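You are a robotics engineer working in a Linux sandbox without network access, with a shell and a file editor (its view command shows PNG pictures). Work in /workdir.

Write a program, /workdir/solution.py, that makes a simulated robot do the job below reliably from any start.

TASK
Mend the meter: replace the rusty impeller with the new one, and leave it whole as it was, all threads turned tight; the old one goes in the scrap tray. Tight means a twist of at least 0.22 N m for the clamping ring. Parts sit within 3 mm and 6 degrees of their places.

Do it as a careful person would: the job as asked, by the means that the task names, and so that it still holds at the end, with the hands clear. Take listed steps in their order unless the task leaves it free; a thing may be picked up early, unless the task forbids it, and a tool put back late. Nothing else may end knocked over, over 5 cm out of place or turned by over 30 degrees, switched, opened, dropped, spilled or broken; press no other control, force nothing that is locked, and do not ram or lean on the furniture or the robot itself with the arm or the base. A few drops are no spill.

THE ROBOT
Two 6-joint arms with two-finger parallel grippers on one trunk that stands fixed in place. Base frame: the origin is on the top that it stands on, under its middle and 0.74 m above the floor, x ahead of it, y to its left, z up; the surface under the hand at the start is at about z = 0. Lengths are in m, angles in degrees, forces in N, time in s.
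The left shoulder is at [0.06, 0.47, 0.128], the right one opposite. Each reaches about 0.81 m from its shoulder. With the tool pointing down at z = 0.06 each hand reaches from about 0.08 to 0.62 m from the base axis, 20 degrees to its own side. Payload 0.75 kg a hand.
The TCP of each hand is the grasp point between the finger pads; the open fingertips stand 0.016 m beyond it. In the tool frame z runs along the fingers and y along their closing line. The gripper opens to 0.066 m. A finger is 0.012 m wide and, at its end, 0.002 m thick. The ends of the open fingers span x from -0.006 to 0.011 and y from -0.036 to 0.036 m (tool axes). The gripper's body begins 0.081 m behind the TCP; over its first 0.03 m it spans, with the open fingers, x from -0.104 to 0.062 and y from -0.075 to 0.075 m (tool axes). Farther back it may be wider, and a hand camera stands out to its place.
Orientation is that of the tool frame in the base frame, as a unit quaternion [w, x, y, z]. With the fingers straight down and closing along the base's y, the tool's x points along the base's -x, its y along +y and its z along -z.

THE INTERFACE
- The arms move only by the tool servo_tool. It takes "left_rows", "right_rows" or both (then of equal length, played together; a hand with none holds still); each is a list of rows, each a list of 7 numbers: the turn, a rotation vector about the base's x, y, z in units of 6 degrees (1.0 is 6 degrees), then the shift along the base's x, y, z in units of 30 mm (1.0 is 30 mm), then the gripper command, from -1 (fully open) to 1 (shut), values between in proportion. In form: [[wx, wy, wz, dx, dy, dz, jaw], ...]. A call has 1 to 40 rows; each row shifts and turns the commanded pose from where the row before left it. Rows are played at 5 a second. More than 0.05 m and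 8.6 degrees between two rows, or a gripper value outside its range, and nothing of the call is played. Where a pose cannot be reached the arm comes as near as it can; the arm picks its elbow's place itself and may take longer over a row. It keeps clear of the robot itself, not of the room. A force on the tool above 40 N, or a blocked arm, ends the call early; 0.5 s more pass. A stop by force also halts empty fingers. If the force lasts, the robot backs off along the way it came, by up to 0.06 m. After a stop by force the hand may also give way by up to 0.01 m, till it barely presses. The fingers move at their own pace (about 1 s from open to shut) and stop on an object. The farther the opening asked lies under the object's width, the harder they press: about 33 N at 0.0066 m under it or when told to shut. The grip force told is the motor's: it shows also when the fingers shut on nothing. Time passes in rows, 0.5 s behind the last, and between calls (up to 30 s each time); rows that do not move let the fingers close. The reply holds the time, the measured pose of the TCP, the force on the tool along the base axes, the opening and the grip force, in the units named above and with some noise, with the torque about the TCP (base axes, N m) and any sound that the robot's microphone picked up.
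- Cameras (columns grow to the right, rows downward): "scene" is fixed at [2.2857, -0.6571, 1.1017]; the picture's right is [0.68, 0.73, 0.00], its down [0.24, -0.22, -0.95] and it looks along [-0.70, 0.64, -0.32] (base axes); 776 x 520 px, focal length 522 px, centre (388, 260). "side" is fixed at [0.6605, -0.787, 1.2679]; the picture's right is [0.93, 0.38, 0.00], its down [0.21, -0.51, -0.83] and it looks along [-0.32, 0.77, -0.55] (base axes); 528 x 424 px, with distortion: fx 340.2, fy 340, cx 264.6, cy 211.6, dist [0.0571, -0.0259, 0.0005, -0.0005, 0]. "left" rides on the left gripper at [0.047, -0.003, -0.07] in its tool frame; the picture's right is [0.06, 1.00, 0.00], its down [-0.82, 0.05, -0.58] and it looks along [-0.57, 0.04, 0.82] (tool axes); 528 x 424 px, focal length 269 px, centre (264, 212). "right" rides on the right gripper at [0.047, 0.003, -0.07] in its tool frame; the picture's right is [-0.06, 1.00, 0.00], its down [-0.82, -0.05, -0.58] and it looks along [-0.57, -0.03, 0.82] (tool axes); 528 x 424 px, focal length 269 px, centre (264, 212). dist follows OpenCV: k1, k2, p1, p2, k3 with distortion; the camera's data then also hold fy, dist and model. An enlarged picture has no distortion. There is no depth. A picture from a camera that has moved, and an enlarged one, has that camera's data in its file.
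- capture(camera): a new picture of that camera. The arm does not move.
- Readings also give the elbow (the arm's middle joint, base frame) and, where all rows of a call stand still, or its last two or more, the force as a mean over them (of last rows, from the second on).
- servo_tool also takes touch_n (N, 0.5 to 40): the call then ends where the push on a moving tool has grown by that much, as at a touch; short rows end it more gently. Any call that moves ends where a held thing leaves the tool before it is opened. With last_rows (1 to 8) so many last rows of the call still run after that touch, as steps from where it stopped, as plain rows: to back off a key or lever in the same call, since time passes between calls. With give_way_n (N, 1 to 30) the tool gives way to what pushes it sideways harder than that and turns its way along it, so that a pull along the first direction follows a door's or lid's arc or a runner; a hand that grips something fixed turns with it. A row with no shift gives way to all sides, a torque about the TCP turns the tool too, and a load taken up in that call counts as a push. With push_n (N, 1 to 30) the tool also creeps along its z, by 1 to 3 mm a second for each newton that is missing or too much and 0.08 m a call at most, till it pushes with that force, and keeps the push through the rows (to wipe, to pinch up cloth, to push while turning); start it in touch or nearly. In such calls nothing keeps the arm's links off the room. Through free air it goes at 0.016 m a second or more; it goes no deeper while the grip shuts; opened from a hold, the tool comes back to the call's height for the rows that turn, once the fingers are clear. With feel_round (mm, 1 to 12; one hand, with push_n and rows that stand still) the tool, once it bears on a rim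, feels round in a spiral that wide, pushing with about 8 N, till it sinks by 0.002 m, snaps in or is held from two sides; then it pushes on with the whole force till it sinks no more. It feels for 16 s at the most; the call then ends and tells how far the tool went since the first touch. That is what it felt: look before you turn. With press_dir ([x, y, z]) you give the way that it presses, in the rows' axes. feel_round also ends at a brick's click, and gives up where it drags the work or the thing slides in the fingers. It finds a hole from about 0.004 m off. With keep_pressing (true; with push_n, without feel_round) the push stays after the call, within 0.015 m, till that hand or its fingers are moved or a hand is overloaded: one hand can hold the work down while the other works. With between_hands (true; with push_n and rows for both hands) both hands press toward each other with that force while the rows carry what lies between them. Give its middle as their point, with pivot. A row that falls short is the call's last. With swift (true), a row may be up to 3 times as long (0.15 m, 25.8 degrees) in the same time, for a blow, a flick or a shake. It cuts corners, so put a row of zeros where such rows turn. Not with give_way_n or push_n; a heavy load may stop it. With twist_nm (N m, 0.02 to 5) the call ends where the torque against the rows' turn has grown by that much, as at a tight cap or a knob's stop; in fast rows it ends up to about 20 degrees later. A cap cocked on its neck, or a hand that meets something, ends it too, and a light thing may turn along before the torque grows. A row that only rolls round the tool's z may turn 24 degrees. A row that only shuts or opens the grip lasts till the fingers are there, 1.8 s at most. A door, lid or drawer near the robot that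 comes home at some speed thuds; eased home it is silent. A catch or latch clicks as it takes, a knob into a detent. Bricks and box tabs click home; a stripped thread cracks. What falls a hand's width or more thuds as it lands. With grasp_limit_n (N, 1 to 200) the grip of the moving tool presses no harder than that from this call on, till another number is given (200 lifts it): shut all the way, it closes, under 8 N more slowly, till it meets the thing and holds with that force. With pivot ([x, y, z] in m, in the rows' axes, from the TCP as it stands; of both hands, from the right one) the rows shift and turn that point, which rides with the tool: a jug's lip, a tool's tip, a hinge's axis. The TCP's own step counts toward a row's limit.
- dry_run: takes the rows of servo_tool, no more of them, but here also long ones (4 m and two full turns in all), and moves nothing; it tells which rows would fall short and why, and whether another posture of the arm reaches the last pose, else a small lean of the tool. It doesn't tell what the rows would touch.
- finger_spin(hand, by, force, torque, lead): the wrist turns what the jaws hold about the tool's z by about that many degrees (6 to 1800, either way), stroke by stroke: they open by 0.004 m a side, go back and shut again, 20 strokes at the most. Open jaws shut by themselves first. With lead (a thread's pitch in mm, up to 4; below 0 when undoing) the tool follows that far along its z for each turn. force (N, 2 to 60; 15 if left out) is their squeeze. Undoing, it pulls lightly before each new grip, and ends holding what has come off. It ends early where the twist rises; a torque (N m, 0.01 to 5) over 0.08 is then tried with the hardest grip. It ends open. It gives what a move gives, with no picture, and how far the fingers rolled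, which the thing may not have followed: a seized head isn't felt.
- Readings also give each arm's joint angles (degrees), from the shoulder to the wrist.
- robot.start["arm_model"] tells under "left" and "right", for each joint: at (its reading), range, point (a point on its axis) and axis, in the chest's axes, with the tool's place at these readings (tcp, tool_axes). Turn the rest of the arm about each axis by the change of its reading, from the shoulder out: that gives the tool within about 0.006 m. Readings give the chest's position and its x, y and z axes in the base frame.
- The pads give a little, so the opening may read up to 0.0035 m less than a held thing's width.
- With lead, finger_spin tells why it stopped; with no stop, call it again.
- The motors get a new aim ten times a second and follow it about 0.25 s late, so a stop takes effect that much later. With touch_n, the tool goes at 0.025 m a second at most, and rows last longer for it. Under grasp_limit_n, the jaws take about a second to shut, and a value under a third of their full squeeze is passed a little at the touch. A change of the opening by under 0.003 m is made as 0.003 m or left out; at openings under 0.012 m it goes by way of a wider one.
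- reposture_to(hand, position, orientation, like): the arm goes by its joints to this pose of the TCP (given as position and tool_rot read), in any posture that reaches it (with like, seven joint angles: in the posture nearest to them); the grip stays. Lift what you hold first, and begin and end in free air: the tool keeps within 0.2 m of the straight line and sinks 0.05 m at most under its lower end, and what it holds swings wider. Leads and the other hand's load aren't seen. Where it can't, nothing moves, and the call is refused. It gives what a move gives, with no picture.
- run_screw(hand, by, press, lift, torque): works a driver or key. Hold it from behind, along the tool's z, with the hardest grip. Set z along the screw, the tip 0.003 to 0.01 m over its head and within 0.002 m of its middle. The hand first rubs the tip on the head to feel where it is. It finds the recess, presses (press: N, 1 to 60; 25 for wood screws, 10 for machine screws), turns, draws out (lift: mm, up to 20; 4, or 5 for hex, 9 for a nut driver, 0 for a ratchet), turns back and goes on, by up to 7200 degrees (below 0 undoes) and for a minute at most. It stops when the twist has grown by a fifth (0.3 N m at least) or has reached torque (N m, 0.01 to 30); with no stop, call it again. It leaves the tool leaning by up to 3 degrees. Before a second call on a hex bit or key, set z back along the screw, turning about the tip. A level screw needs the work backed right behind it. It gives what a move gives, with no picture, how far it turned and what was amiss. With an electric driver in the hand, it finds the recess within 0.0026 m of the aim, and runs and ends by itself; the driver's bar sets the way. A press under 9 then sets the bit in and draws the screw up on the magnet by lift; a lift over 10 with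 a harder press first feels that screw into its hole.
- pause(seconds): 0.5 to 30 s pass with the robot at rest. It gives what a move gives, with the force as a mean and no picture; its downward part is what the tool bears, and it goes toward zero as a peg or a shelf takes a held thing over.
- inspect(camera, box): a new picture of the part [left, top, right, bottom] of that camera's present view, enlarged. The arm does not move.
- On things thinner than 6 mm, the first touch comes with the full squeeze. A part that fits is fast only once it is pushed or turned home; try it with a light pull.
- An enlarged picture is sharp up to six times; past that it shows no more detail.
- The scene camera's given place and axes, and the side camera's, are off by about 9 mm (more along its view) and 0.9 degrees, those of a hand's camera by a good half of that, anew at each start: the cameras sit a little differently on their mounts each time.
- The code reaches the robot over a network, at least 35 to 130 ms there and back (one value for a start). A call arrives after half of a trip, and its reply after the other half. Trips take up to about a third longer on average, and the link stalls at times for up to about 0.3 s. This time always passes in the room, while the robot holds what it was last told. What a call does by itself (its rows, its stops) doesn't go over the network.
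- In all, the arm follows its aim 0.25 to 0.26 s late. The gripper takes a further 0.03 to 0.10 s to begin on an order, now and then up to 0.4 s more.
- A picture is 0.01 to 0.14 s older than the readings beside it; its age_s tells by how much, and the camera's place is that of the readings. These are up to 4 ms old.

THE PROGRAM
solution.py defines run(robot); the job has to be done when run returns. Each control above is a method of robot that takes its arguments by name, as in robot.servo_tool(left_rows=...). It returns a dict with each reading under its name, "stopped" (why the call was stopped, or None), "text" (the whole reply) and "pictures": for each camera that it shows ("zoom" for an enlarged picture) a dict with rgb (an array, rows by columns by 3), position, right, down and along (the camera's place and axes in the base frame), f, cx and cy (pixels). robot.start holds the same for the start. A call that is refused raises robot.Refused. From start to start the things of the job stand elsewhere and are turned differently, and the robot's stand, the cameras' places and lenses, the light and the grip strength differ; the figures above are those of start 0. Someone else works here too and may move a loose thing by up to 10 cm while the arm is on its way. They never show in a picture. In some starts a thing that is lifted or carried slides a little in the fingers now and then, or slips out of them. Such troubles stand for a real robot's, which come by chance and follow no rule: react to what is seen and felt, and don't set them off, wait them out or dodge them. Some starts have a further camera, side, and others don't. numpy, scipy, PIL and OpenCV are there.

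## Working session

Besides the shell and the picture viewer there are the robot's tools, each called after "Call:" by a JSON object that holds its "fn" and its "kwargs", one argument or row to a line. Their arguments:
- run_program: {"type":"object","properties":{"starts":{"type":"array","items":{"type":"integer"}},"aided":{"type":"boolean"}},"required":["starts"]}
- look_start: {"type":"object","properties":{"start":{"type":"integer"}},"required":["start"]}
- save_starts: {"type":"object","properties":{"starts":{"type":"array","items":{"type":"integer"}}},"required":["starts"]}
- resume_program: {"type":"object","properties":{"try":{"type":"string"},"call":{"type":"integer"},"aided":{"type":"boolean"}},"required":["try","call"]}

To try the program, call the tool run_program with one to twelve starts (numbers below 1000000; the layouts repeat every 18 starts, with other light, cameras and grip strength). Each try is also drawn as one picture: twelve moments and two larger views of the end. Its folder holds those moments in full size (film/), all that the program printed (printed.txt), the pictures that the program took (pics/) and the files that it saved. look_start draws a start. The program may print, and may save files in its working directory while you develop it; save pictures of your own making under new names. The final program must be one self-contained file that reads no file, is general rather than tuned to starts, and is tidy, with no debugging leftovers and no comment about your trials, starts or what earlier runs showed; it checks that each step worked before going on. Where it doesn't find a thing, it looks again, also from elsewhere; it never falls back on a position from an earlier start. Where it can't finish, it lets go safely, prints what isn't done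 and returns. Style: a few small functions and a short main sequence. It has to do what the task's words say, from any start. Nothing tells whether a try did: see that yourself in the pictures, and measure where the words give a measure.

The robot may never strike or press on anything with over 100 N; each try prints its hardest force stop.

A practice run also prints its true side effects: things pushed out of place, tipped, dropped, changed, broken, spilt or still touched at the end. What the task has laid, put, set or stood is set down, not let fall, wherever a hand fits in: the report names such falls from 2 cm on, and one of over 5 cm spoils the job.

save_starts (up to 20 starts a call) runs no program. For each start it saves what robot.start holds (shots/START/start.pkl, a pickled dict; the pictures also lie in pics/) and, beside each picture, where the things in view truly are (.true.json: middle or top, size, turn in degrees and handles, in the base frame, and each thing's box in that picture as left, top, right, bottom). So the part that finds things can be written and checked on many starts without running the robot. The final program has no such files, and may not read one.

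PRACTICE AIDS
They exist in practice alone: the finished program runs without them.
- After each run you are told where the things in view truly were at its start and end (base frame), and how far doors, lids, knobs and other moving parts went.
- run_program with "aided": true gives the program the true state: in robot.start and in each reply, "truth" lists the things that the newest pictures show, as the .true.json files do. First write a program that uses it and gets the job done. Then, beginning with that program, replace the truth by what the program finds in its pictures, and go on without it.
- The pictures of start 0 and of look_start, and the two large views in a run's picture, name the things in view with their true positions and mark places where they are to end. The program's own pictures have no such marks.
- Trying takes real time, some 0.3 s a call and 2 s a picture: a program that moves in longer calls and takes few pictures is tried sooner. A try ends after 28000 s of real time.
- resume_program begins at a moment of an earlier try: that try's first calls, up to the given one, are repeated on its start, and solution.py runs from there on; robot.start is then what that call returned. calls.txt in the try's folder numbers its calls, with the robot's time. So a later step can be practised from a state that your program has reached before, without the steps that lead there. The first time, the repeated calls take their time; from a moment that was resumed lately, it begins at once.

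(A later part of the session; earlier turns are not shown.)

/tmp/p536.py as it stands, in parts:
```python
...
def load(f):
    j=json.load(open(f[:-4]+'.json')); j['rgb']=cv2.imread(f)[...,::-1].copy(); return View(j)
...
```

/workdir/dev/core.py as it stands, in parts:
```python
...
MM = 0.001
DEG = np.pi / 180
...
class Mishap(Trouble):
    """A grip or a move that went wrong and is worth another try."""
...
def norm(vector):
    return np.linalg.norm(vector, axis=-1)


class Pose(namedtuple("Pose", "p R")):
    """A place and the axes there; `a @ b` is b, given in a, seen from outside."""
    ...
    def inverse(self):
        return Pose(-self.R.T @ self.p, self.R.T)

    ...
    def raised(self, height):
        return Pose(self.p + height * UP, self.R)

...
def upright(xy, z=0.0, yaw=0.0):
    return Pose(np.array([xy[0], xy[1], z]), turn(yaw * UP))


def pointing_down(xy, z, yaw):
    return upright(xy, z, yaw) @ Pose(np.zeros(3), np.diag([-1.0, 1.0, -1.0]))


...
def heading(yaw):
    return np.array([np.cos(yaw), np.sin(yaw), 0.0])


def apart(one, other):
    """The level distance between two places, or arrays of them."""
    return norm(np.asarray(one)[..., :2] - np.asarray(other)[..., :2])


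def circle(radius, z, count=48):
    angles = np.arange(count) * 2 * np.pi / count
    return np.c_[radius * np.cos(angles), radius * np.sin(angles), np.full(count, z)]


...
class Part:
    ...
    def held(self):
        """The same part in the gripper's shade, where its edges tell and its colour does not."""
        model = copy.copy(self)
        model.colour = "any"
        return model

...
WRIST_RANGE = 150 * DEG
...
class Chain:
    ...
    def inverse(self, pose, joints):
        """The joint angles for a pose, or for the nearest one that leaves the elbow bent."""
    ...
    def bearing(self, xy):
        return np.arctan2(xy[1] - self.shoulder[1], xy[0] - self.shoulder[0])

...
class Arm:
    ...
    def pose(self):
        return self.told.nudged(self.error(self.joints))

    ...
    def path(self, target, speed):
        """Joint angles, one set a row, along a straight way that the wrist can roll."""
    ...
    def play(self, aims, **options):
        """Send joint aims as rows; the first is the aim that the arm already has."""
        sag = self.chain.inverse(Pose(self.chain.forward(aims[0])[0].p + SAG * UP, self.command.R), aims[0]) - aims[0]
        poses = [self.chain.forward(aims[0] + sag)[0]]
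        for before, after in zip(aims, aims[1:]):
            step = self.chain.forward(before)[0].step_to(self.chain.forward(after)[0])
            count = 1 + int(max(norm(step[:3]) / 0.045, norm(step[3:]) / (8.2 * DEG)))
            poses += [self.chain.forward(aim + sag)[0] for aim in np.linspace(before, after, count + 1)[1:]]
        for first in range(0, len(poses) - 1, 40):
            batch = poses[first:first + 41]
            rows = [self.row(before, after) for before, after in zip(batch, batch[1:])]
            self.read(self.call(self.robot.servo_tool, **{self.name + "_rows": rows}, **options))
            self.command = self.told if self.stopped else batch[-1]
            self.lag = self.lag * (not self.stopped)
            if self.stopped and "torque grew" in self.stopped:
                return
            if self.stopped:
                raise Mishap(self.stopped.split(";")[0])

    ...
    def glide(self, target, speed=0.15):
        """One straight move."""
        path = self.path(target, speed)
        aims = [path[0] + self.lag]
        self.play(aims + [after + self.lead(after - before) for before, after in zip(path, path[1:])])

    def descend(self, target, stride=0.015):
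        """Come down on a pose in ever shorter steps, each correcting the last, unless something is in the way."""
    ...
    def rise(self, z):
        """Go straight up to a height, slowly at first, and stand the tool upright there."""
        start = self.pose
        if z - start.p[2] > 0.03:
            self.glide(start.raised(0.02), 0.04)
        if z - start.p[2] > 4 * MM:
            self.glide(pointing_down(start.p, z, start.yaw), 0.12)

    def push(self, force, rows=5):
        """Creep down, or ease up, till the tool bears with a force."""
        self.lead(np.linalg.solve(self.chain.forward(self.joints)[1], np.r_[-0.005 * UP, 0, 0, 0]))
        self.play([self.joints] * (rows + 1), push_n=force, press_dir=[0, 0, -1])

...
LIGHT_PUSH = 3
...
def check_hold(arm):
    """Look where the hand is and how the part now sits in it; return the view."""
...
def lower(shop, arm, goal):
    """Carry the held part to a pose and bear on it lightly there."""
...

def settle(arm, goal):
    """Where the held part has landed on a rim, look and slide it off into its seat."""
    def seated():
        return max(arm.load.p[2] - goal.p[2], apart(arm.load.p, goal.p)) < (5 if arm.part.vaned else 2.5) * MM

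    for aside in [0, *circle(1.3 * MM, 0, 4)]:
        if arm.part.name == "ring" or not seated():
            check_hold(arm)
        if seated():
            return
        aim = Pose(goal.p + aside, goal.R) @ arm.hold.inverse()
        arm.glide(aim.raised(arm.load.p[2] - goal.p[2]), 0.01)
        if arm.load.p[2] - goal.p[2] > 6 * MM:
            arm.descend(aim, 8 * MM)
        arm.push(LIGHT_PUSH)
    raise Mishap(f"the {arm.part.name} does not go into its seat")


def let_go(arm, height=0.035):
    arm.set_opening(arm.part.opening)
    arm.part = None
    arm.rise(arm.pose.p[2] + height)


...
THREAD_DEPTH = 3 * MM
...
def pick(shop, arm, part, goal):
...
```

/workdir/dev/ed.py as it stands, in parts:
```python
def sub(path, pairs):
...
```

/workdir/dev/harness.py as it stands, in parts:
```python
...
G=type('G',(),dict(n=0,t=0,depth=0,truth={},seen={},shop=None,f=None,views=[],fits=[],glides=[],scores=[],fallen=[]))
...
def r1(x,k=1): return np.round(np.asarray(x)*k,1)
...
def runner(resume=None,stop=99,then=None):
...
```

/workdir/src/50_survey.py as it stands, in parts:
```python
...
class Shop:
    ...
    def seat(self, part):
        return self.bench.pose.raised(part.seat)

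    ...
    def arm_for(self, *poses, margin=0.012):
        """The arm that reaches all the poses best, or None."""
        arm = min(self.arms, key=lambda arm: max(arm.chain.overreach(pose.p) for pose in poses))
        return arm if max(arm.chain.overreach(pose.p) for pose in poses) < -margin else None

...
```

```bash
cd /workdir && for a in "041_start147 425 444" "043_start163 419 470" "064_start228 411 430"; do set -- $a; echo "== $1"; sed -n "$2,$3p" runs/$1/log.txt | cut -c1-170 | sed 's/  */ /g'; done
```

```text
== 041_start147
 322 475.9 look 322 [-0.7 -0.3 0.4 0.1 -0.2 0. ] 
 322 475.9 FIT ring pic 322 [0.44 0.44 0.44 0.44] step [-0. -0.1 -0.1 0. 0. 0. ] err [-1.7 -0.8 0.8] tilt 0.5/0 yaw -141/61.0
 323 479.8 glide r miss [-0.1 -1.2 -0.7 0.1 -0.3 0. ] p[242.3 -3.3 100. ] wr150 F[0.9 1.5 2.9] T0.06 w57.4
 324 480.8 glide r miss [ 0.3 -0.4 0.1 0.1 -0.3 -0.2] p[242.7 -2.5 92.1] wr150 F[1.3 1.3 3.3] T0.13 w57.4
 325 481.7 glide r miss [-0.2 0.8 0. -0.1 0.1 -0.4] p[242.2 -1.2 85.5] wr149 F[1.1 2.2 2.8] T-0.14 w57.4
 326 482.7 glide r miss [-0.6 0.3 4.4 0.1 -0.1 0.1] p[241.8 -1.7 83.4] wr150 F[ 0.3 4.4 10.6] T-0.05 w57.5
 327 484.2 push r 3 p[241.8 -1.7 83.4] wr150 F[-1.4 -2.2 5.4] T-0.02 w57.4
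 327 484.2 settle right ([243.2 -1.5 80. ] y-111 t0.0)
 328 484.2 look 328 [-0.2 0.2 -0.3 -0.1 0. -0. ] 
 328 484.2 FIT ring pic 328 [0.53 0.55 0.54 0.55] step [-0.3 -0.1 0.2 0. 0. 0. ] err [-1.8 -0.9 -0.6] tilt 0.1/1 yaw -141/61.0
 329 487.9 glide r miss [-1.1 0.5 0. -0. -0.1 0.1] p[241.6 -1.5 83.1] wr150 F[-0.7 1.3 7. ] T0.04 w57.4
 330 489.4 push r 3 p[241.7 -1.5 83. ] wr150 F[-2.2 -3. 4.5] T0.03 w57.4
 331 489.4 look 331 [-0.3 -0.1 0.3 0. -0. 0. ] 
 331 489.4 FIT ring pic 331 [0.54 0.55 0.54 0.55] step [-0.7 -0.4 -1. 0. 0. 0. ] err [-2.3 -1.3 -1.5] tilt 0.2/1 yaw -141/61.0
 332 493.2 glide r miss [-1.7 0.2 -0.2 -0.1 0.1 0.1] p[242.9 -1.3 83. ] wr150 F[ -7.1 -14.1 -1.7] T-0.1 w57.4
 333 494.8 push r 3 p[243.8 -1.9 80.4] wr150 F[-4.5 -6.3 9.6] T-0.04 w56.5
 334 494.8 look 334 [ 0.2 0.3 0. 0. -0.1 0. ] 
 334 494.8 FIT ring pic 334 [0.53 0.54 0.53 0.53] step [-1.5 -1.2 -0.6 0. 0. 0. ] err [-2.4 -1.9 -1.7] tilt 0.4/0 yaw -141/69.0
 334 494.8 screw_on right ring
 336 513.3 roll r -5.238 0.08727 twist_nm p[243.5 -0.7 78.4] wr-149 F[-2. -2.1 8.8] T0.2 w56.5
== 043_start163
 317 482.1 look 317 [ 0.4 -0.1 -0.3 0.1 0.1 0. ] 
 317 482.1 FIT ring pic 317 [0.47 0.48 0.47 0.47] step [-0. 0.1 0.1 0. 0. 0. ] err [-0.5 -2.4 0.1] tilt 0.3/0 yaw -141/93.0
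 318 485.7 glide r miss [ 0.4 -0.5 0.9 -0. 0.1 0.1] p[244.6 -3.6 99. ] wr150 F[0.9 0.4 3. ] T0.06 w56.5
 319 486.7 glide r miss [ 0.4 0.3 -0.6 -0.1 0.2 0.2] p[244.6 -2.8 90.4] wr150 F[1.3 0.7 2.2] T0.04 w56.5
 320 487.7 glide r miss [-1.8 0.2 -0.8 -0.1 -0. -0.4] p[242.4 -2.9 84.1] wr149 F[2.6 3. 5.4] T0.12 w56.5
 321 488.9 glide r miss [-1.8 0.3 4.5 -0.1 -0. -0.4] p[242.4 -2.8 83.9] wr149 F[-0.1 4.1 9.2] T-0.18 w56.5
 322 490.5 push r 3 p[242.4 -2.8 84. ] wr150 F[-1.6 -2.1 3.7] T-0.1 w56.5
 322 490.5 settle right ([244.1 -3.1 80. ] y-81 t0.0)
 323 490.5 look 323 [-0.4 -0.3 0.3 -0. -0.1 0. ] 
 323 490.5 FIT ring pic 323 [0.53 0.54 0.53 0.54] step [-1. -0.7 -1.7 0. 0. 0. ] err [-1.1 -3. -1.5] tilt 0.1/0 yaw -142/93.0
 324 494.3 glide r miss [ 1.3 1.4 0.7 -0. -0. -0.1] p[246.5 -1. 84.9] wr150 F[ -5.2 -10.1 -1.8] T-0.14 w56.5
 325 495.9 push r 3 p[247.5 0.7 84.2] wr150 F[-0.4 1.9 9.6] T-0.13 w56.5
 326 495.9 look 326 [ 0.1 0.4 0.1 -0.1 0. 0. ] 
 326 495.9 FIT ring pic 326 [0.51 0.51 0.51 0.51] step [0.4 0.3 0.8 0. 0. 0. ] err [-1.2 -3.5 -0.8] tilt 0.5/0 yaw -142/93.0
 327 499.8 glide r miss [ 0.7 2.1 0.2 0.8 -0.3 0.3] p[246.7 -0.6 84.5] wr150 F[ 4.9 13.6 0.7] T-0.04 w56.5
 328 501.4 push r 3 p[246.7 -0.8 84.6] wr150 F[2.7 9.1 6.8] T-0.07 w56.5
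 329 501.4 look 329 [-0.1 0.1 0.1 0. -0. -0. ] 
 329 501.4 FIT ring pic 329 [0.53 0.53 0.53 0.53] step [-0.2 -0.1 -0.3 0. 0. 0. ] err [-1.1 -3.4 -0.7] tilt 1.4/1 yaw -141/93.0
 330 504.9 glide r miss [ 1.1 -0.3 1.5 0.4 -0.2 -0. ] p[245.9 -1.6 86.2] wr150 F[ -4.4 -11.6 -2.4] T0.07 w56.5
 331 506.5 push r 3 p[246.7 1.1 84.4] wr150 F[ 2.1 3.9 11. ] T0.02 w56.5
 332 506.5 look 332 [ 0.3 -0.3 0.1 0.1 -0. -0. ] 
 332 506.5 FIT ring pic 332 [0.52 0.52 0.52 0.52] step [0.1 0.1 0.1 0. 0. 0. ] err [-1. -3.1 -0.8] tilt 0.9/0 yaw -142/93.0
 333 510.3 glide r miss [ 1.9 1.4 0.1 0.8 -0.5 0. ] p[245.3 -1.2 84.6] wr150 F[ 6.4 13.6 0.1] T0.0 w56.5
 334 511.9 push r 3 p[244.9 -1.9 84.5] wr150 F[3.7 7.6 6.1] T-0.07 w56.5
 335 511.9 look 335 [-0.2 0.3 -0.1 -0.1 -0. 0. ] 
 335 511.9 FIT ring pic 335 [0.54 0.55 0.54 0.54] step [-0.1 -0. -0.2 0. 0. 0. ] err [-0.8 -3.4 -0.8] tilt 1.4/0 yaw -141/94.0
 336 515.5 glide r miss [-2.4 1. 0.8 0.8 0.2 0. ] p[242.4 -2.9 85.2] wr150 F[ -5.4 -11.8 -1.8] T-0.01 w56.5
 337 517.1 push r 3 p[243.9 -1.2 84.8] wr150 F[-4.4 -7.1 4.6] T-0.11 w56.5
 337 517.1 XX Mishap the ring does not go into its seat
 337 517.1 PRINT Trying again: the ring does not go into its seat
 337 517.1 recover ring
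 338 518.3 glide r miss [ 0.7 1. -5.7 -0.1 -0.1 0.1] p[244.6 -0.2 99.1] wr150 F[-0.9 1.8 -5.4] T-0.04 w56.5
 339 519.5 glide r miss [0.4 1.9 1.6 0.3 0.2 0.4] p[244.3 0.7 151.6] wr150 F[-2.9 -5.9 -4.3] T0.03 w56.5
 339 519.5 put right ring ([244.1 -3.1 77. ] y90 t0.0)
 339 519.5 lower right ([244.1 -3.1 80. ] y-81 t0.0)
 340 520.3 glide r miss [-0.8 -0.1 -1.9 -0.2 0.1 -0.1] p[244. -2.7 129.7] wr150 F[ 5.9 15.2 0.3] T0.09 w56.5
 341 520.3 look 341 [ 0.4 -0.4 -0.2 -0. 0.1 -0. ] 
 341 520.3 FIT ring pic 341 [0.38 0.38 0.38 0.38] step [0.9 0.7 1.8 0. 0. 0. ] err [ 0.3 -2.4 0.9] tilt 0.4/2 yaw -142/93.0
 342 523.9 glide r miss [ 0.3 -0.3 1.6 -0.1 0.1 -0.2] p[244.2 -3.5 120.3] wr150 F[0.3 1.1 3. ] T0.08 w56.5
 343 524.9 glide r miss [-0.2 -1.2 -0.5 -0.3 0.3 -0.2] p[243.7 -4.4 113.6] wr150 F[0.5 0.3 3.2] T-0.11 w56.5
 344 525.9 glide r miss [-0.3 -0.4 -0.9 -0.3 -0.1 0.1] p[243.5 -3.6 106.9] wr150 F[2. 2. 2.4] T0.0 w56.5
 345 525.9 look 345 [-0.5 0. 0.1 0.1 -0. 0. ] 
 345 525.9 FIT ring pic 345 [0.46 0.46 0.46 0.46] step [-0.1 -0. 0.1 0. 0. 0. ] err [ 0.3 -2.7 0.9] tilt 0.2/1 yaw -142/93.0
 346 529.4 glide r miss [-1.2 0.4 1.7 0.2 -0.2 0.3] p[242.7 -2.8 100.7] wr150 F[-1.2 -0.4 0.4] T-0.02 w56.5
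 347 530.4 glide r miss [ 0.2 0.4 1.1 0.1 -0.2 0.2] p[244.1 -2.9 93.8] wr150 F[-0.7 1. 3.2] T-0.04 w56.5
 348 531.4 glide r miss [-0.1 -0.7 -2.1 0.1 -0.2 0.1] p[243.8 -4. 84.2] wr150 F[0.2 0.9 3. ] T-0.01 w56.5
 349 532.4 glide r miss [ 0.5 -0.1 2.4 0. -0.1 0. ] p[244.4 -3.4 81.2] wr150 F[1.1 0.7 7.2] T0.13 w56.5
 350 534.0 push r 3 p[244.4 -3.4 81.2] wr150 F[-1.1 -2. 4.6] T0.14 w56.5
 350 534.0 settle right ([244.1 -3.1 80. ] y-81 t0.0)
 351 534.0 look 351 [ 0.2 -0. 0.3 -0. -0.1 -0. ] 
 351 534.0 FIT ring pic 351 [0.53 0.53 0.53 0.53] step [-1. -0.7 -2.1 0. 0. 0. ] err [-1.2 -3.5 -1.3] tilt 0.1/0 yaw -142/93.0
 351 534.0 screw_on right ring
== 064_start228
 305 463.7 look 305 [ 0. 0.1 0.2 0.1 -0. 0. ] 
 305 463.7 FIT ring pic 305 [0.48 0.49 0.49 0.49] step [-0.1 0. -0. 0. 0. 0. ] err [-3.4 4.1 -0.2] tilt 0.4/0 yaw -147/16.0
 306 466.9 glide r miss [ 0.8 0.4 0.2 0.4 -0.1 -0.3] p[ 177.5 -239.4 99.8] wr150 F[-0.7 1. 2.4] T-0.02 w57.1
 307 467.9 glide r miss [-0.1 -0.4 0.5 0.6 -0. -0.2] p[ 176.5 -240.2 92.4] wr150 F[-0.2 0.9 3.6] T-0.07 w57.1
 308 468.9 glide r miss [ 0.3 -0.8 -0.7 -0.5 0.1 0.1] p[ 176.9 -240.6 84.9] wr150 F[1.2 0.4 3.3] T0.02 w57.1
 309 469.9 glide r miss [ 2.1 2.5 2.8 0.3 -0.5 0.2] p[ 178.8 -237.2 81.6] wr150 F[-0.1 1.2 13.5] T0.04 w56.8
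 310 471.5 push r 3 p[ 178.2 -237.7 81.4] wr150 F[2.6 1.8 6.5] T0.12 w56.8
 310 471.5 settle right ([ 176.4 -239.8 80. ] y18 t0.0)
 311 471.5 look 311 [ 0.2 -0.3 0.1 0. -0. 0. ] 
 311 471.5 FIT ring pic 311 [0.42 0.52 0.45 0.52] step [-0.2 0. -0. -3.1 4.7 -0. ] err [-4.6 3.4 -0.2] tilt 5.1/5 yaw -147/18.0
 312 474.7 glide r miss [-0.5 0.3 0.2 0.1 0.3 0.1] p[ 176.4 -239.3 81.7] wr150 F[3.6 6.1 0.2] T0.03 w57.1
 313 476.3 push r 3 p[ 177.4 -239. 79.2] wr150 F[2.6 3.4 8.3] T0.02 w56.8
 314 476.3 look 314 [-0.2 -0.1 0.3 0. -0. 0. ] 
 314 476.3 FIT ring pic 314 [0.4 0.5 0.5 0.54] step [-1.5 -1.5 2.3 -1.6 2.5 0. ] err [-3.9 3.9 -0.1] tilt 3.5/3 yaw -147/29.0
 315 479.5 glide r miss [-2. -0.1 -0.5 0.1 -0. -0.4] p[ 177.5 -238.3 78.8] wr150 F[-4.3 -6.7 -1.7] T-0.05 w56.8
 316 481.1 push r 3 p[ 177.5 -238.3 78.9] wr150 F[-6.2 -7.9 5. ] T-0.03 w56.8
 317 481.1 look 317 [-0.2 0.4 -0. -0. 0. -0. ] 
 317 481.1 FIT ring pic 317 [0.51 0.53 0.51 0.55] step [-0.1 -0.3 -0. -0.9 1.5 -0. ] err [-3.1 4.5 0.3] tilt 1.3/0 yaw -147/28.0
 317 481.1 screw_on right ring
 319 503.3 roll r -5.229 0.08727 twist_nm p[ 175.5 -239.2 74.7] wr-149 F[-2.8 -1.4 -4.4] T0.08 w56.4
```

```bash
cd /workdir && grep -l feel_round dev/*.py runs/*/solution.py 2>/dev/null | head; grep CKPT runs/067_start536/log.txt runs/064_start228/log.txt runs/067_start540/log.txt | grep -E "CKPT (5|7)"; cat > solution.py <<'E'
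import sys; sys.path.insert(0,'/workdir/dev')
from harness import *
def test(shop,_):
    ring=shop.parts[2]; seat=shop.seat(ring); arm=shop.arm_for(seat.raised(.05),ring.pose.raised(.1))
    pick(shop,arm,ring,seat)
    real=core.settle; core.settle=lambda *a:None
    for k,off in enumerate(circle(2.8*MM,0,8)):
        hand=pointing_down(seat.p,0,arm.chain.bearing(seat.p)+WRIST_RANGE)
        goal=upright(seat.p,seat.p[2]+THREAD_DEPTH,(hand@arm.hold).yaw)
        lower(shop,arm,Pose(goal.p+off,goal.R)); check_hold(arm)
        a=arm.load.p-goal.p; t0=G.t
        try: arm.play([arm.joints]*6,push_n=4,press_dir=[0,0,-1],feel_round=4)
        except Mishap as e: print('mishap',e)
        txt=[l for l in G.reply['text'].split('\n') if 'fel' in l or 'feel' in l]; F=arm.force; dt=G.t-t0
        check_hold(arm); b=arm.load.p-goal.p
        print(k,'landed',r1(a,1000),'->',r1(b,1000),'tilt',round(arm.load.tilt/DEG,1),'F',F,'%.0fs'%dt,txt)
        arm.rise(.13)
run=runner('067_start536/ck7',7,test)
E
```

```text
runs/025_start7/solution.py
runs/067_start536/log.txt: 215  350.9  CKPT 5 215
runs/067_start536/log.txt: 284  434.9  CKPT 7 284
runs/064_start228/log.txt: 211  343.9  CKPT 5 211
runs/064_start228/log.txt: 282  431.1  CKPT 7 282
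runs/067_start540/log.txt: 218  349.1  CKPT 5 218
runs/067_start540/log.txt: 291  442.9  CKPT 7 291
```

Call:
{"fn": "resume_program", "kwargs": {
  "try": "067_start536",
  "call": 284,
  "aided": true
}}

```text
start 536: the program ran to its end; ended at 767 s after 164 calls; force stops 0; side effects: none; picture: runs/068_start536/film.png
truly, at the start (base frame, m): new impeller middle [0.136, -0.109, 0.025], turned -7.0 degrees; meter register middle [0.11, -0.244, 0.087], turned -45.0 degrees; meter hood middle [0.11, -0.244, 0.077], turned -45.0 degrees; scrap top [0.368, -0.184, 0.004], turned -45.0 degrees; scrap tray middle [0.368, -0.184, 0.015], turned -45.0 degrees
truly, at the end (base frame, m): new impeller middle [0.111, -0.243, 0.053], turned -7.0 degrees; sealing plate middle [0.109, -0.244, 0.07], turned -45.0 degrees; meter register middle [0.288, -0.335, 0.013], turned -45.0 degrees; clamping ring middle [0.209, -0.132, 0.008], turned -53.0 degrees; meter hood middle [-0.074, -0.244, 0.027], turned -45.0 degrees; rusty impeller middle [0.368, -0.181, 0.029], turned -45.0 degrees; scrap top [0.368, -0.184, 0.004], turned -45.0 degrees; scrap tray middle [0.368, -0.184, 0.015], turned -45.0 degrees
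0 landed [ 1.5 -1.   1. ] -> [1.  0.6 1.7] tilt 0.8 F [ -1.5 -11.8  11.5] 19s []
mishap stopped in row 5 (right hand): it sank and bears again, or is held from two sides
1 landed [2.5 2.6 3.2] -> [ 1.2 -0.6  0.9] tilt 1.3 F [-1.6  2.7  4. ] 14s []
mishap stopped in row 5 (right hand): it sank and bears again, or is held from two sides
2 landed [-1.   1.8  4.8] -> [1.2 0.1 1.6] tilt 0.6 F [-0.2  2.7  3.3] 17s []
mishap stopped in row 5 (right hand): it sank and bears again, or is held from two sides
3 landed [-2.4  1.6  4.2] -> [ 1.3 -0.2  0.8] tilt 1.0 F [1.1 2.9 3.6] 17s []
mishap stopped in row 5 (right hand): it sank and bears again, or is held from two sides
4 landed [-4.1  0.3  4.4] -> [ 1.1 -0.6  0.4] tilt 1.2 F [-1.6  1.2  3. ] 16s []
mishap stopped in row 5 (right hand): it sank and bears again, or is held from two sides
5 landed [-1.8 -1.4  5.3] -> [ 1.3 -0.5  2.2] tilt 1.0 F [-1.3  2.7  3.9] 12s []
mishap stopped in row 5 (right hand): it sank and bears again, or is held from two sides
6 landed [-0.8 -2.4  3.9] -> [ 1.6 -0.4  1.4] tilt 1.9 F [-1.7  1.8  2.9] 12s []
7 landed [ 1.7 -2.3  4.8] -> [ 1.4 -0.6  0.6] tilt 0.3 F [ 5.8 -5.6  9.3] 19s []
The meter is mended.
```

```bash
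cd /workdir && grep -n -B6 -A6 feel_round runs/025_start7/solution.py | cut -c1-200 | head -40; cut -c1-260 runs/025_start7/printed.txt | tail -20
```

```text
9-    core.pick(shop,arm,ring,goal)
10-    g=upright(goal.p,.082,(pointing_down(goal.p,0,arm.chain.bearing(goal.p))@arm.hold).yaw)
11-    for off in (0,0),(2.5,0),(0,2.5),(-2.5,0),(0,-2.5),(3,3):
12-        t=Pose(g.p+np.r_[off,0]*MM,g.R)
13-        shop.travel(arm,(t@arm.hold.inverse()).raised(.035),.13); core.check_hold(arm)
14-        arm.descend((t@arm.hold.inverse()).raised(.002))
15:        raw(arm,push_n=5,feel_round=5); arm.look(); say('TRUE',G.truth.get('ring'))
16-        raw(arm,(0,0,.3)); raw(arm,(0,0,-12),3); raw(arm); raw(arm,(0,0,.3)); raw(arm,(0,0,2))
17-        arm.rise(.12)
18-run=runner('024_start7/ck7',7,then)
Stopped: the right hand stopped in row 3 (right hand): the held thing left the tool; the commanded pose is now the measured one. Not done: then hood
```

```bash
cd /workdir && python3 - <<'E'
import sys; sys.path.insert(0,'dev')
from ed import sub
sub('40_arm.py',[
('''            if self.stopped and "torque grew" in self.stopped:
''','''            if self.stopped and ("torque grew" in self.stopped or "it sank" in self.stopped):
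'''),
('def push(self, force, rows=5):','def push(self, force, rows=5, **options):'),
('push_n=force, press_dir=[0, 0, -1])','push_n=force, press_dir=[0, 0, -1], **options)')])
sub('60_handling.py',[
(('def settle(arm, goal):','def let_go('),'''def slide(arm, goal):
    """Slide the held part sideways over a pose, and bear on it lightly there."""
    aim = goal @ arm.hold.inverse()
    arm.glide(aim.raised(arm.load.p[2] - goal.p[2]), 0.01)
    if arm.load.p[2] - goal.p[2] > 6 * MM:
        arm.descend(aim, 8 * MM)
    arm.push(LIGHT_PUSH)


def settle(arm, goal):
    """Where the held part has landed on a rim, look and work it off into its seat; the close-fitting ring by feel."""
    def seated():
        return max(arm.load.p[2] - goal.p[2], apart(arm.load.p, goal.p)) < (5 if arm.part.vaned else 2.5) * MM

    is_ring = arm.part.name == "ring"
    for aside in [0, *circle(1.3 * MM, 0, 4)]:
        if is_ring or not seated():
            check_hold(arm)
        if seated():
            return
        if is_ring and apart(arm.load.p, goal.p) < 4.5 * MM:
            arm.push(LIGHT_PUSH + 1, feel_round=4)
        else:
            slide(arm, Pose(goal.p + aside, goal.R))
    raise Mishap(f"the {arm.part.name} does not go into its seat")


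''')])
E
python3 dev/build.py; awk 'length>120' dev/core.py; cat > solution.py <<'E'
import sys; sys.path.insert(0,'/workdir/dev')
from harness import *
# land the ring off-centre on purpose, several times, then let the job go on
real_lower=core.lower
def lower(shop,arm,goal):
    if arm.part.name!='ring' or apart(goal.p,shop.bench.pose.p)>.01: return real_lower(shop,arm,goal)
    real=core.settle; rnd=np.random.default_rng(int(G.t*10))
    def settle(arm,_):
        check_hold(arm); a=arm.load.p-goal.p; t0=G.t
        try: real(arm,goal)
        finally: print('landed',r1(a,1000),'->',r1(arm.load.p-goal.p,1000),'tilt',round(arm.load.tilt/DEG,1),'F',arm.force,'%.0fs'%(G.t-t0))
    core.settle=settle
    try:
        for k in range(3):
            if k: arm.rise(.13)
            real_lower(shop,arm,Pose(goal.p+rnd.uniform(2,3.2)*MM*heading(rnd.uniform(0,6.28)),goal.R))
    finally: core.settle=real
core.lower=lower
run=runner()
E
```

```text
(no output)
```

Call:
{"fn": "run_program", "kwargs": {
  "starts": [236,237,238,239,240,241,242,243,244,245,246,247],
  "aided": true
}}

```text
start 236: the program ran to its end; ended at 778 s after 490 calls; force stops 0; side effects: none; picture: runs/069_start236/film.png
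truly, at the start (base frame, m): new impeller middle [0.15, -0.16, 0.025], turned 50.0 degrees; meter register middle [0.244, 0.032, 0.087], turned 135.0 degrees; meter hood middle [0.244, 0.032, 0.077], turned 135.0 degrees; scrap tray middle [0.151, -0.028, 0.015], turned 135.0 degrees
truly, at the end (base frame, m): meter register middle [0.244, 0.031, 0.087], turned 134.0 degrees; meter hood middle [0.244, 0.032, 0.077], turned 135.0 degrees; rusty impeller middle [0.151, -0.028, 0.029], turned 136.0 degrees; scrap top [0.151, -0.028, 0.004], turned 135.0 degrees
landed [ 0.5 -0.7  2.2] -> [ 0.7 -0.8  2.3] tilt 2.2 F [-1.8  4.8  5.3] 0s
landed [-1.2 -2.5  4.9] -> [0.7 0.5 2.2] tilt 2.7 F [ 1.6 -5.8  3.3] 14s
landed [ 2.1 -1.2  3.8] -> [0.2 0.1 1.6] tilt 0.7 F [ 3.2 -6.9  4.5] 13s
The ring is tight at 0.60 N m.
The meter is mended.

start 237: the program ran to its end; ended at 802 s after 498 calls; force stops 0; side effects: none; picture: runs/069_start237/film.png
truly, at the start (base frame, m): new impeller middle [0.149, -0.082, 0.025], turned 137.0 degrees; meter register middle [0.245, 0.0, 0.087], turned 90.0 degrees; meter hood middle [0.245, 0.0, 0.077], turned 90.0 degrees; scrap top [0.02, 0.14, 0.004], turned 90.0 degrees; scrap tray middle [0.02, 0.14, 0.015], turned 90.0 degrees
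truly, at the end (base frame, m): new impeller middle [0.244, 0.0, 0.053], turned 136.0 degrees; meter register middle [0.245, 0.001, 0.087], turned 90.0 degrees; meter hood middle [0.245, 0.0, 0.077], turned 90.0 degrees; rusty impeller middle [0.012, 0.141, 0.029], turned 90.0 degrees; scrap top [0.02, 0.14, 0.004], turned 90.0 degrees
landed [ 1.7 -2.   4.7] -> [-0.6  0.4 -0.1] tilt 0.6 F [4.5 9.5 5.4] 17s
landed [-3.  -1.5  4.3] -> [-0.   0.3  0.5] tilt 1.1 F [-0.2  2.3  0.8] 28s
landed [-2.8 -0.4  3.9] -> [-0.6 -0.  -0.3] tilt 0.6 F [4.  8.9 4.9] 18s
The ring is tight at 0.63 N m.
The meter is mended.

start 238: the program ran to its end; ended at 794 s after 488 calls; force stops 0; side effects: none; picture: runs/069_start238/film.png
truly, at the start (base frame, m): new impeller middle [0.123, -0.055, 0.025], turned 176.0 degrees; meter register middle [0.245, 0.0, 0.087], turned 90.0 degrees; meter hood middle [0.245, 0.0, 0.077], turned 90.0 degrees; scrap top [0.02, 0.14, 0.004], turned 90.0 degrees; scrap tray middle [0.02, 0.14, 0.015], turned 90.0 degrees
truly, at the end (base frame, m): new impeller middle [0.245, 0.001, 0.053], turned 177.0 degrees; meter register middle [0.245, 0.0, 0.087], turned 90.0 degrees; meter hood middle [0.245, 0.0, 0.077], turned 89.0 degrees; rusty impeller middle [0.015, 0.147, 0.029], turned 90.0 degrees; scrap top [0.02, 0.14, 0.004], turned 90.0 degrees
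landed [0.  0.1 1.9] -> [ 0.2 -0.1  1.9] tilt 0.3 F [-0.5  3.9  8.4] 0s
landed [-0.1 -0.2  2.2] -> [-0.1 -0.   2.3] tilt 0.3 F [-2.3  6.3  5.7] 0s
landed [2.7 1.5 6. ] -> [-0.   0.1  2.2] tilt 1.3 F [ 2.9 -8.   5.9] 18s
The ring is tight at 0.45 N m.
The meter is mended.

start 239: the program ran to its end; ended at 838 s after 521 calls; force stops 0; side effects: none; picture: runs/069_start239/film.png
truly, at the start (base frame, m): new impeller middle [0.067, -0.067, 0.025], turned 90.0 degrees; meter register middle [0.173, -0.103, 0.087], turned 45.0 degrees; meter hood middle [0.173, -0.103, 0.077], turned 45.0 degrees; scrap top [0.113, 0.156, 0.004], turned 45.0 degrees; scrap tray middle [0.113, 0.156, 0.015], turned 45.0 degrees
truly, at the end (base frame, m): new impeller middle [0.172, -0.101, 0.053], turned 90.0 degrees; meter register middle [0.172, -0.103, 0.087], turned 46.0 degrees; meter hood middle [0.173, -0.103, 0.077], turned 46.0 degrees; rusty impeller middle [0.11, 0.159, 0.029], turned 45.0 degrees; scrap top [0.113, 0.156, 0.004], turned 45.0 degrees
landed [1.  0.6 0.8] -> [0.9 0.6 0.9] tilt 0.4 F [-0.3  1.1  6. ] 0s
landed [-0.7 -2.7  4.1] -> [0.7 0.8 1.2] tilt 1.5 F [-0.3 -3.4  5.5] 22s
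landed [-1.1  2.   4.2] -> [1.3 0.7 0.7] tilt 0.5 F [-1.  -2.4 -2.8] 18s
The ring is tight at 0.66 N m.
The meter is mended.

start 240: the program ran to its end; ended at 851 s after 518 calls; force stops 0; side effects: none; picture: runs/069_start240/film.png
truly, at the start (base frame, m): new impeller middle [0.124, -0.029, 0.025], turned 13.0 degrees; meter register middle [0.245, 0.05, 0.087], turned 90.0 degrees; meter hood middle [0.245, 0.05, 0.077], turned 90.0 degrees; scrap top [0.02, 0.19, 0.004], turned 90.0 degrees; scrap tray middle [0.02, 0.19, 0.015], turned 90.0 degrees
truly, at the end (base frame, m): new impeller middle [0.246, 0.05, 0.053], turned 14.0 degrees; meter register middle [0.245, 0.05, 0.087], turned 90.0 degrees; meter hood middle [0.245, 0.05, 0.077], turned 89.0 degrees; rusty impeller middle [0.012, 0.193, 0.029], turned 90.0 degrees; scrap top [0.02, 0.19, 0.004], turned 90.0 degrees
landed [-2.5 -2.2  4.5] -> [ 0.3 -0.2  0.8] tilt 0.9 F [ 2.9 -8.1  3.7] 17s
landed [ 2.6 -0.5  4.4] -> [-0.2  0.7  0.3] tilt 1.0 F [ 2.3 -3.5  1.9] 18s
landed [ 0.2 -0.3  1.6] -> [ 0.3 -0.3  1.6] tilt 0.4 F [-2.2  0.3  3.5] 0s
The ring is tight at 0.78 N m.
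Trying again: the register is not where it was
The meter is mended.

start 241: the program ran to its end; ended at 864 s after 527 calls; force stops 0; side effects: none; picture: runs/069_start241/film.png
truly, at the start (base frame, m): new impeller middle [0.141, -0.071, 0.025], turned 142.0 degrees; meter register middle [0.245, 0.0, 0.087], turned 90.0 degrees; meter hood middle [0.245, 0.0, 0.077], turned 90.0 degrees; scrap top [0.02, 0.14, 0.004], turned 90.0 degrees; scrap tray middle [0.02, 0.14, 0.015], turned 90.0 degrees
truly, at the end (base frame, m): new impeller middle [0.246, 0.0, 0.053], turned 142.0 degrees; meter register middle [0.246, 0.0, 0.087], turned 90.0 degrees; meter hood middle [0.245, 0.0, 0.077], turned 91.0 degrees; rusty impeller middle [0.013, 0.14, 0.029], turned 90.0 degrees; scrap top [0.02, 0.14, 0.004], turned 90.0 degrees
Trying again: the plate is not where it was
landed [-2.5 -2.1  4.8] -> [-0.1 -2.   0.6] tilt 1.1 F [0.7 2.3 0.9] 16s
landed [ 0.2 -1.8  1.3] -> [ 0.4 -2.   1.3] tilt 0.5 F [1.8 3.8 5.7] 0s
landed [ 0.8 -1.7  1.6] -> [ 0.6 -1.5  1.6] tilt 0.1 F [-0.8  1.1  4.3] 0s
The ring is tight at 0.67 N m.
The meter is mended.

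start 242: the program ran to its end; ended at 854 s after 523 calls; force stops 0; side effects: none; picture: runs/069_start242/film.png
truly, at the start (base frame, m): new impeller middle [0.146, -0.039, 0.025], turned -76.0 degrees; meter register middle [0.18, -0.244, 0.087], turned -45.0 degrees; meter hood middle [0.18, -0.244, 0.077], turned -45.0 degrees; scrap top [0.438, -0.184, 0.004], turned -45.0 degrees; scrap tray middle [0.438, -0.184, 0.015], turned -45.0 degrees
truly, at the end (base frame, m): new impeller middle [0.181, -0.244, 0.053], turned -76.0 degrees; meter register middle [0.18, -0.244, 0.087], turned -45.0 degrees; meter hood middle [0.18, -0.244, 0.077], turned -41.0 degrees; rusty impeller middle [0.441, -0.184, 0.029], turned -46.0 degrees; scrap top [0.438, -0.184, 0.004], turned -45.0 degrees; scrap tray middle [0.438, -0.184, 0.015], turned -45.0 degrees
Trying again: stopped in row 1 (right hand): the held thing left the tool
landed [-1.3 -0.7  0.2] -> [-1.2 -1.   0.3] tilt 0.4 F [1.2 1.6 6.1] 0s
landed [-2.2  1.8  4.6] -> [-1.2 -0.8  0.5] tilt 0.8 F [-1.4 -3.2 -2. ] 18s
landed [-0.7  1.9  3.4] -> [-0.6 -0.8  1.7] tilt 0.8 F [-1.  -3.1 -1.9] 16s
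The ring is tight at 0.78 N m.
The meter is mended.

start 243: the program ran to its end; ended at 778 s after 486 calls; force stops 0; side effects: none; picture: runs/069_start243/film.png
truly, at the start (base frame, m): new impeller middle [0.025, -0.224, 0.025], turned -89.0 degrees; meter register middle [0.245, 0.0, 0.087], turned 90.0 degrees; meter hood middle [0.245, 0.0, 0.077], turned 90.0 degrees; scrap top [0.02, 0.14, 0.004], turned 90.0 degrees; scrap tray middle [0.02, 0.14, 0.015], turned 90.0 degrees
truly, at the end (base frame, m): new impeller middle [0.245, -0.002, 0.053], turned -89.0 degrees; meter register middle [0.245, 0.0, 0.087], turned 90.0 degrees; meter hood middle [0.245, 0.0, 0.077], turned 89.0 degrees; rusty impeller middle [0.014, 0.142, 0.029], turned 90.0 degrees; scrap top [0.02, 0.14, 0.004], turned 90.0 degrees
landed [-2.8 -0.4  5.3] -> [-0.4 -0.1  1.2] tilt 0.5 F [ 0.4 -0.9  3.1] 15s
landed [-2.1  0.1  4.4] -> [-0.5  0.3  0.9] tilt 0.5 F [-1.5  1.1 -0.5] 11s
landed [ 2.4 -0.3  4.1] -> [-0.5 -0.   1.3] tilt 0.3 F [ 4.1 -9.9  5.4] 20s
The ring is tight at 0.43 N m.
The meter is mended.

start 244: the program ran to its end; ended at 784 s after 491 calls; force stops 0; side effects: none; picture: runs/069_start244/film.png
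truly, at the start (base frame, m): new impeller middle [0.366, 0.035, 0.025], turned -153.0 degrees; meter register middle [0.245, 0.05, 0.087], turned 90.0 degrees; meter hood middle [0.245, 0.05, 0.077], turned 90.0 degrees; scrap top [0.02, 0.19, 0.004], turned 90.0 degrees; scrap tray middle [0.02, 0.19, 0.015], turned 90.0 degrees
truly, at the end (base frame, m): new impeller middle [0.245, 0.049, 0.053], turned -154.0 degrees; meter register middle [0.245, 0.05, 0.087], turned 91.0 degrees; meter hood middle [0.245, 0.05, 0.077], turned 89.0 degrees; scrap top [0.02, 0.19, 0.004], turned 90.0 degrees
landed [-0.7 -6.6  3.1] -> [0.2 0.3 2.1] tilt 1.5 F [-0.3 -0.8 -0.3] 21s
landed [2.9 1.2 5.7] -> [-0.3  0.   1.6] tilt 1.6 F [-0.3  3.8  3.4] 21s
landed [ 3.1 -0.9  5.1] -> [0.  0.2 1.8] tilt 1.5 F [-0.1 -0.2  0.2] 16s
The ring is tight at 0.44 N m.
The meter is mended.

start 245: the program ran to its end; ended at 914 s after 581 calls; force stops 0; side effects: none; picture: runs/069_start245/film.png
truly, at the start (base frame, m): new impeller middle [0.117, 0.008, 0.025], turned 20.0 degrees; meter register middle [0.173, -0.103, 0.087], turned 45.0 degrees; meter hood middle [0.173, -0.103, 0.077], turned 45.0 degrees; scrap tray middle [0.113, 0.156, 0.015], turned 45.0 degrees
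truly, at the end (base frame, m): new impeller middle [0.174, -0.101, 0.053], turned 27.0 degrees; meter register middle [0.173, -0.103, 0.087], turned 45.0 degrees; meter hood middle [0.173, -0.103, 0.077], turned 45.0 degrees; rusty impeller middle [0.116, 0.153, 0.029], turned 48.0 degrees; scrap top [0.113, 0.156, 0.004], turned 45.0 degrees
Trying again: the new impeller is not where it was
landed [-0.3  1.1  1.2] -> [-0.4  0.8  1.3] tilt 0.5 F [-1.8  2.2  4.9] 0s
landed [3.2 2.1 4.4] -> [-0.3  1.2  1.1] tilt 1.2 F [1.5 1.6 0.4] 16s
landed [-0.4  2.4  3.4] -> [-0.4  0.6  0.9] tilt 2.3 F [ 7.3 11.9  6.2] 22s
The ring is tight at 0.52 N m.
The meter is mended.

start 246: the program ran to its end; ended at 757 s after 473 calls; force stops 0; side effects: none; picture: runs/069_start246/film.png
truly, at the start (base frame, m): new impeller middle [0.126, -0.04, 0.025], turned 89.0 degrees; meter register middle [0.18, -0.244, 0.087], turned -45.0 degrees; meter hood middle [0.18, -0.244, 0.077], turned -45.0 degrees; scrap top [0.438, -0.184, 0.004], turned -45.0 degrees; scrap tray middle [0.438, -0.184, 0.015], turned -45.0 degrees
truly, at the end (base frame, m): new impeller middle [0.181, -0.243, 0.053], turned 88.0 degrees; meter register middle [0.181, -0.244, 0.087], turned -45.0 degrees; meter hood middle [0.18, -0.244, 0.077], turned -45.0 degrees; rusty impeller middle [0.445, -0.18, 0.029], turned -31.0 degrees; scrap top [0.438, -0.184, 0.004], turned -45.0 degrees; scrap tray middle [0.438, -0.184, 0.015], turned -45.0 degrees
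landed [-0.3 -1.2  1.1] -> [-0.4 -1.2  1.2] tilt 0.2 F [1.6 1.4 3.9] 0s
landed [ 2.2 -1.6  4. ] -> [-0.5 -1.   0.6] tilt 0.7 F [-0.1  0.9  0.7] 16s
landed [ 0.  -0.4  1.8] -> [-0.1 -0.4  1.8] tilt 0.7 F [0.4 6.5 8.4] 0s
The ring is tight at 0.44 N m.
The meter is mended.

start 247: the program ran to its end; ended at 815 s after 487 calls; force stops 0; side effects: none; picture: runs/069_start247/film.png
truly, at the start (base frame, m): new impeller middle [0.31, 0.193, 0.025], turned -112.0 degrees; meter register middle [0.18, 0.244, 0.087], turned -135.0 degrees; meter hood middle [0.18, 0.244, 0.077], turned -135.0 degrees; scrap top [0.24, -0.014, 0.004], turned -135.0 degrees
truly, at the end (base frame, m): meter register middle [0.18, 0.243, 0.087], turned -134.0 degrees; meter hood middle [0.18, 0.244, 0.077], turned -135.0 degrees; rusty impeller middle [0.241, -0.017, 0.029], turned -135.0 degrees; scrap top [0.24, -0.014, 0.004], turned -135.0 degrees
landed [-2.4 -1.   3.6] -> [-0.1  0.   0.9] tilt 1.7 F [ 2.7 -4.1  1.5] 18s
landed [-0.2  0.3  3.2] -> [0.5 0.2 0.5] tilt 0.6 F [-2.3 -8.   6.8] 22s
landed [0.4 3.2 4.1] -> [-0.3  0.1  0.7] tilt 0.3 F [ 3.7 -2.3  8.3] 34s
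The ring is tight at 0.62 N m.
The meter is mended.
```

```bash
cd /workdir && grep " survey" runs/069_start241/log.txt | cut -c1-150; grep "FIT" runs/069_start241/log.txt | tail -32 | cut -c1-150 | sed 's/  */ /g'; cat > /tmp/marg.py <<'E'
import glob,pickle,sys,re,numpy as np,collections
sys.path.insert(0,'dev')
D=collections.defaultdict(list); H=collections.defaultdict(list)
for d in sorted(glob.glob('runs/05[5-9]*')+glob.glob('runs/06*')):
    try: V=pickle.load(open(d+'/views.pkl','rb'))
    except: continue
    if not V['meter']: continue
    m=V['meter'][0]; held={v['n']:v['part'] for v in V['views']}
    for f in V['fits']:
        if f['result'] is None: continue
        a=np.linalg.norm(f['result'][0][:2]-m[:2])*1000
        if a<10 and not held.get(f['n']): D[f['part']].append((round(a,2),d[5:],f['n']))
for k,v in D.items(): print(k,len(v),np.percentile([x[0] for x in v],[50,90]).round(2),sorted(v)[-4:])
E
python3 /tmp/marg.py
```

```text
  41   67.3  survey ([247.8  -2.6   0. ] y90 t0.0) [0.245, 0.0, 0.077] tray ([ 18. 138.   0.] y90 t0.0) [0.02, 0.14, 0.015] new ([144. -72.  52.] y-0 
 305 487.5 FIT plate pic 305 [0.48 0.48] step [-0.2 0.1 0. 0. 0. 0. ] err [ 0.2 -1.8 -0. ] tilt 0.0/0 yaw 89/89.0
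 310 493.0 FIT plate pic 310 [0.5 0.5] step [-0.3 0.1 0. 0. 0. 0. ] err [-0.1 -1.7 -0. ] tilt 0.0/0 yaw 89/89.0
 321 507.2 FIT plate pic 321 [0.42 0.42 0.42 0.42] step [0.2 0.2 0. 0. 0. 0. ] err [ 3.2 -2. -1. ] tilt 0.1/0 yaw 90/90.0
 325 512.2 FIT plate pic 325 [0.44 0.44 0.44 0.44] step [0.2 0. 0. 0. 0. 0. ] err [ 3.2 -1.9 -0.8] tilt 0.1/0 yaw 90/89.0
 334 524.2 FIT plate pic 334 [0.49 0.49 0.49 0.49] step [ 0.6 -0.4 0. 0. 0. 0. ] err [ 3.3 -2.8 0. ] tilt 0.0/2 yaw 89/89.0
 339 534.2 FIT ring pic 339 [0.51 0.51] step [0.2 0. 0. 0. 0. 0. ] err [ 2.8 -0.4 0. ] tilt 0.0/0 yaw -112/65.0
 344 539.9 FIT ring pic 344 [0.46 0.46] step [0.3 0.2 0. 0. 0. 0. ] err [ 3.1 -0.2 0. ] tilt 0.0/0 yaw -112/65.0
 354 553.6 FIT ring pic 354 [0.39 0.4 0.4 0.41] step [-1. -0.6 0. 0. 0. 0. ] err [ 3.2 -2. -0.7] tilt 0.3/0 yaw -141/66.0
 358 559.1 FIT ring pic 358 [0.45 0.45 0.46 0.46] step [-0.1 0.1 0. 0. 0. 0. ] err [ 3.9 -2.8 -0.6] tilt 0.4/0 yaw -142/65.0
 364 567.4 FIT ring pic 364 [0.55 0.55 0.56 0.56] step [-0.2 0. 0. 0. 0. 0. ] err [ 3.3 -2.9 -0.8] tilt 0.5/0 yaw -142/65.0
 365 567.4 FIT ring pic 365 [0.54 0.55 0.55 0.55] step [-0.1 0.1 0. 0. 0. 0. ] err [ 3. -2.5 -0.8] tilt 0.4/0 yaw -142/65.0
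 367 583.7 FIT ring pic 367 [0.48 0.49 0.52 0.52] step [1.1 1.1 1.4 0. 0. 0. ] err [ 2.6 -2.8 -1.7] tilt 1.3/0 yaw -142/75.0
 371 589.3 FIT ring pic 371 [0.36 0.37 0.38 0.38] step [ 0.6 0.4 -0. 0. 0. 0. ] err [ 3.6 -2.1 -0.6] tilt 0.3/1 yaw -142/74.0
 375 594.7 FIT ring pic 375 [0.43 0.43 0.43 0.43] step [ 0.2 0.2 -0. 0. 0. 0. ] err [ 3.2 -3. -0.9] tilt 0.5/1 yaw -142/74.0
 381 602.7 FIT ring pic 381 [0.53 0.53 0.53 0.53] step [0.1 0. 0. 0. 0. 0. ] err [ 3.1 -2.7 -1. ] tilt 0.6/0 yaw -142/74.0
 382 602.7 FIT ring pic 382 [0.53 0.53 0.53 0.53] step [ 0. -0. -0. 0. 0. 0.] err [ 3.2 -2.9 -1. ] tilt 0.7/0 yaw -142/74.0
 386 610.4 FIT ring pic 386 [0.38 0.39 0.39 0.39] step [0.5 0.3 0. 0. 0. 0. ] err [ 4.1 -1.8 0.2] tilt 0.1/0 yaw -142/73.0
 390 616.1 FIT ring pic 390 [0.44 0.44 0.44 0.44] step [ 0. -0.1 -0. 0. 0. 0. ] err [ 3.9 -2.6 -0.2] tilt 0.2/0 yaw -142/74.0
 397 625.4 FIT ring pic 397 [0.51 0.51 0.53 0.52] step [ 0. -0. -0. 0. 0. 0.] err [ 3.4 -2.7 -0.6] tilt 0.3/0 yaw -142/73.0
 398 625.4 FIT ring pic 398 [0.52 0.52 0.52 0.52] step [-0. -0. -0. 0. 0. 0.] err [ 3.3 -2.6 -0.5] tilt 0.3/0 yaw -142/73.0
 404 651.4 FIT ring pic 404 [0.52 0.52 0.52 0.52] step [ 0.1 -0.5 0. 0. 0. 0. ] err [ 2.8 -3.1 -0.8] tilt 0.0/0 yaw 90/133.0
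 455 764.1 FIT ring pic 455 [0.57 0.58 0.57 0.57] step [ 0.1 -0.2 0. 0. 0. 0. ] err [ 2.9 -2.7 0. ] tilt 0.0/0 yaw 90/75.0
 460 772.2 FIT register pic 460 [0.67 0.67] step [0. 0. 0. 0. 0. 0.] err [ 1.7 -1.8 0. ] tilt 0.0/0 yaw 89/90.0
 464 776.9 FIT register pic 464 [0.65 0.65] step [-0.2 -0.1 0. 0. 0. 0. ] err [ 1.4 -1.8 0. ] tilt 0.0/0 yaw 89/90.0
 474 790.3 FIT register pic 474 [0.55 0.56 0.55 0.56] step [ 0.1 -0.1 0. -0.1 0.1 30. ] err [ 2.8 -2.3 -0.8] tilt 0.3/0 yaw 89/90.0
 478 795.5 FIT register pic 478 [0.58 0.59 0.59 0.59] step [-0. 0.1 -0. -0. 0.1 30. ] err [ 3.3 -2.2 -0.6] tilt 0.2/0 yaw 90/90.0
 486 806.0 FIT register pic 486 [0.64 0.64 0.64 0.64] step [ 0.6 -0.2 0. 0. 0. 0. ] err [ 2.8 -3. 0. ] tilt 0.0/0 yaw 89/90.0
 490 811.9 FIT hood pic 490 [0.73 0.73] step [-0.1 -0.1 0. 0. 0. 0. ] err [ 0.9 -3.5 0. ] tilt 0.0/0 yaw 89/90.0
 494 816.2 FIT hood pic 494 [0.74 0.74] step [-0.2 0.3 0. 0. 0. 0. ] err [ 0.7 -3.2 0. ] tilt 0.0/0 yaw 89/90.0
 504 829.1 FIT hood pic 504 [0.66 0.68 0.68 0.7 ] step [-0.1 -0.1 -0.8 1. -0.6 0. ] err [ 2.8 -2.6 -1.1] tilt 0.9/1 yaw 59/90.0
 508 834.2 FIT hood pic 508 [0.7 0.7 0.7 0.7] step [ 0. 0.2 -0. 0. 0. 0. ] err [ 2.5 -3.4 -0.6] tilt 1.2/1 yaw 60/91.0
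 523 854.2 FIT hood pic 523 [0.67 0.68 0.67 0.68] step [ 0.3 -0.8 0. 0. 0. 0. ] err [ 2.6 -2.9 0. ] tilt 0.0/0 yaw 90/91.0
new impeller 86 [0.9  1.15] [(np.float64(1.21), '064_start227', 294), (np.float64(1.26), '057_start194', 263), (np.float64(1.28), '059_start220', 256), (np.float64(1.29), '058_start208', 249)]
plate 86 [0.28 0.59] [(np.float64(0.71), '064_start522', 289), (np.float64(0.78), '055_start168', 282), (np.float64(0.97), '059_start220', 292), (np.float64(1.26), '057_start194', 296)]
ring 172 [0.28 0.55] [(np.float64(0.69), '069_start237', 366), (np.float64(0.9), '069_start247', 414), (np.float64(1.1), '069_start247', 362), (np.float64(1.54), '055_start170', 366)]
register 122 [0.64 1.13] [(np.float64(1.3), '064_start227', 478), (np.float64(1.37), '058_start207', 402), (np.float64(1.39), '064_start227', 503), (np.float64(1.48), '057_start192', 582)]
hood 86 [0.46 0.66] [(np.float64(0.72), '058_start210', 441), (np.float64(0.76), '055_start176', 584), (np.float64(0.77), '055_start170', 434), (np.float64(0.83), '057_start190', 439)]
```

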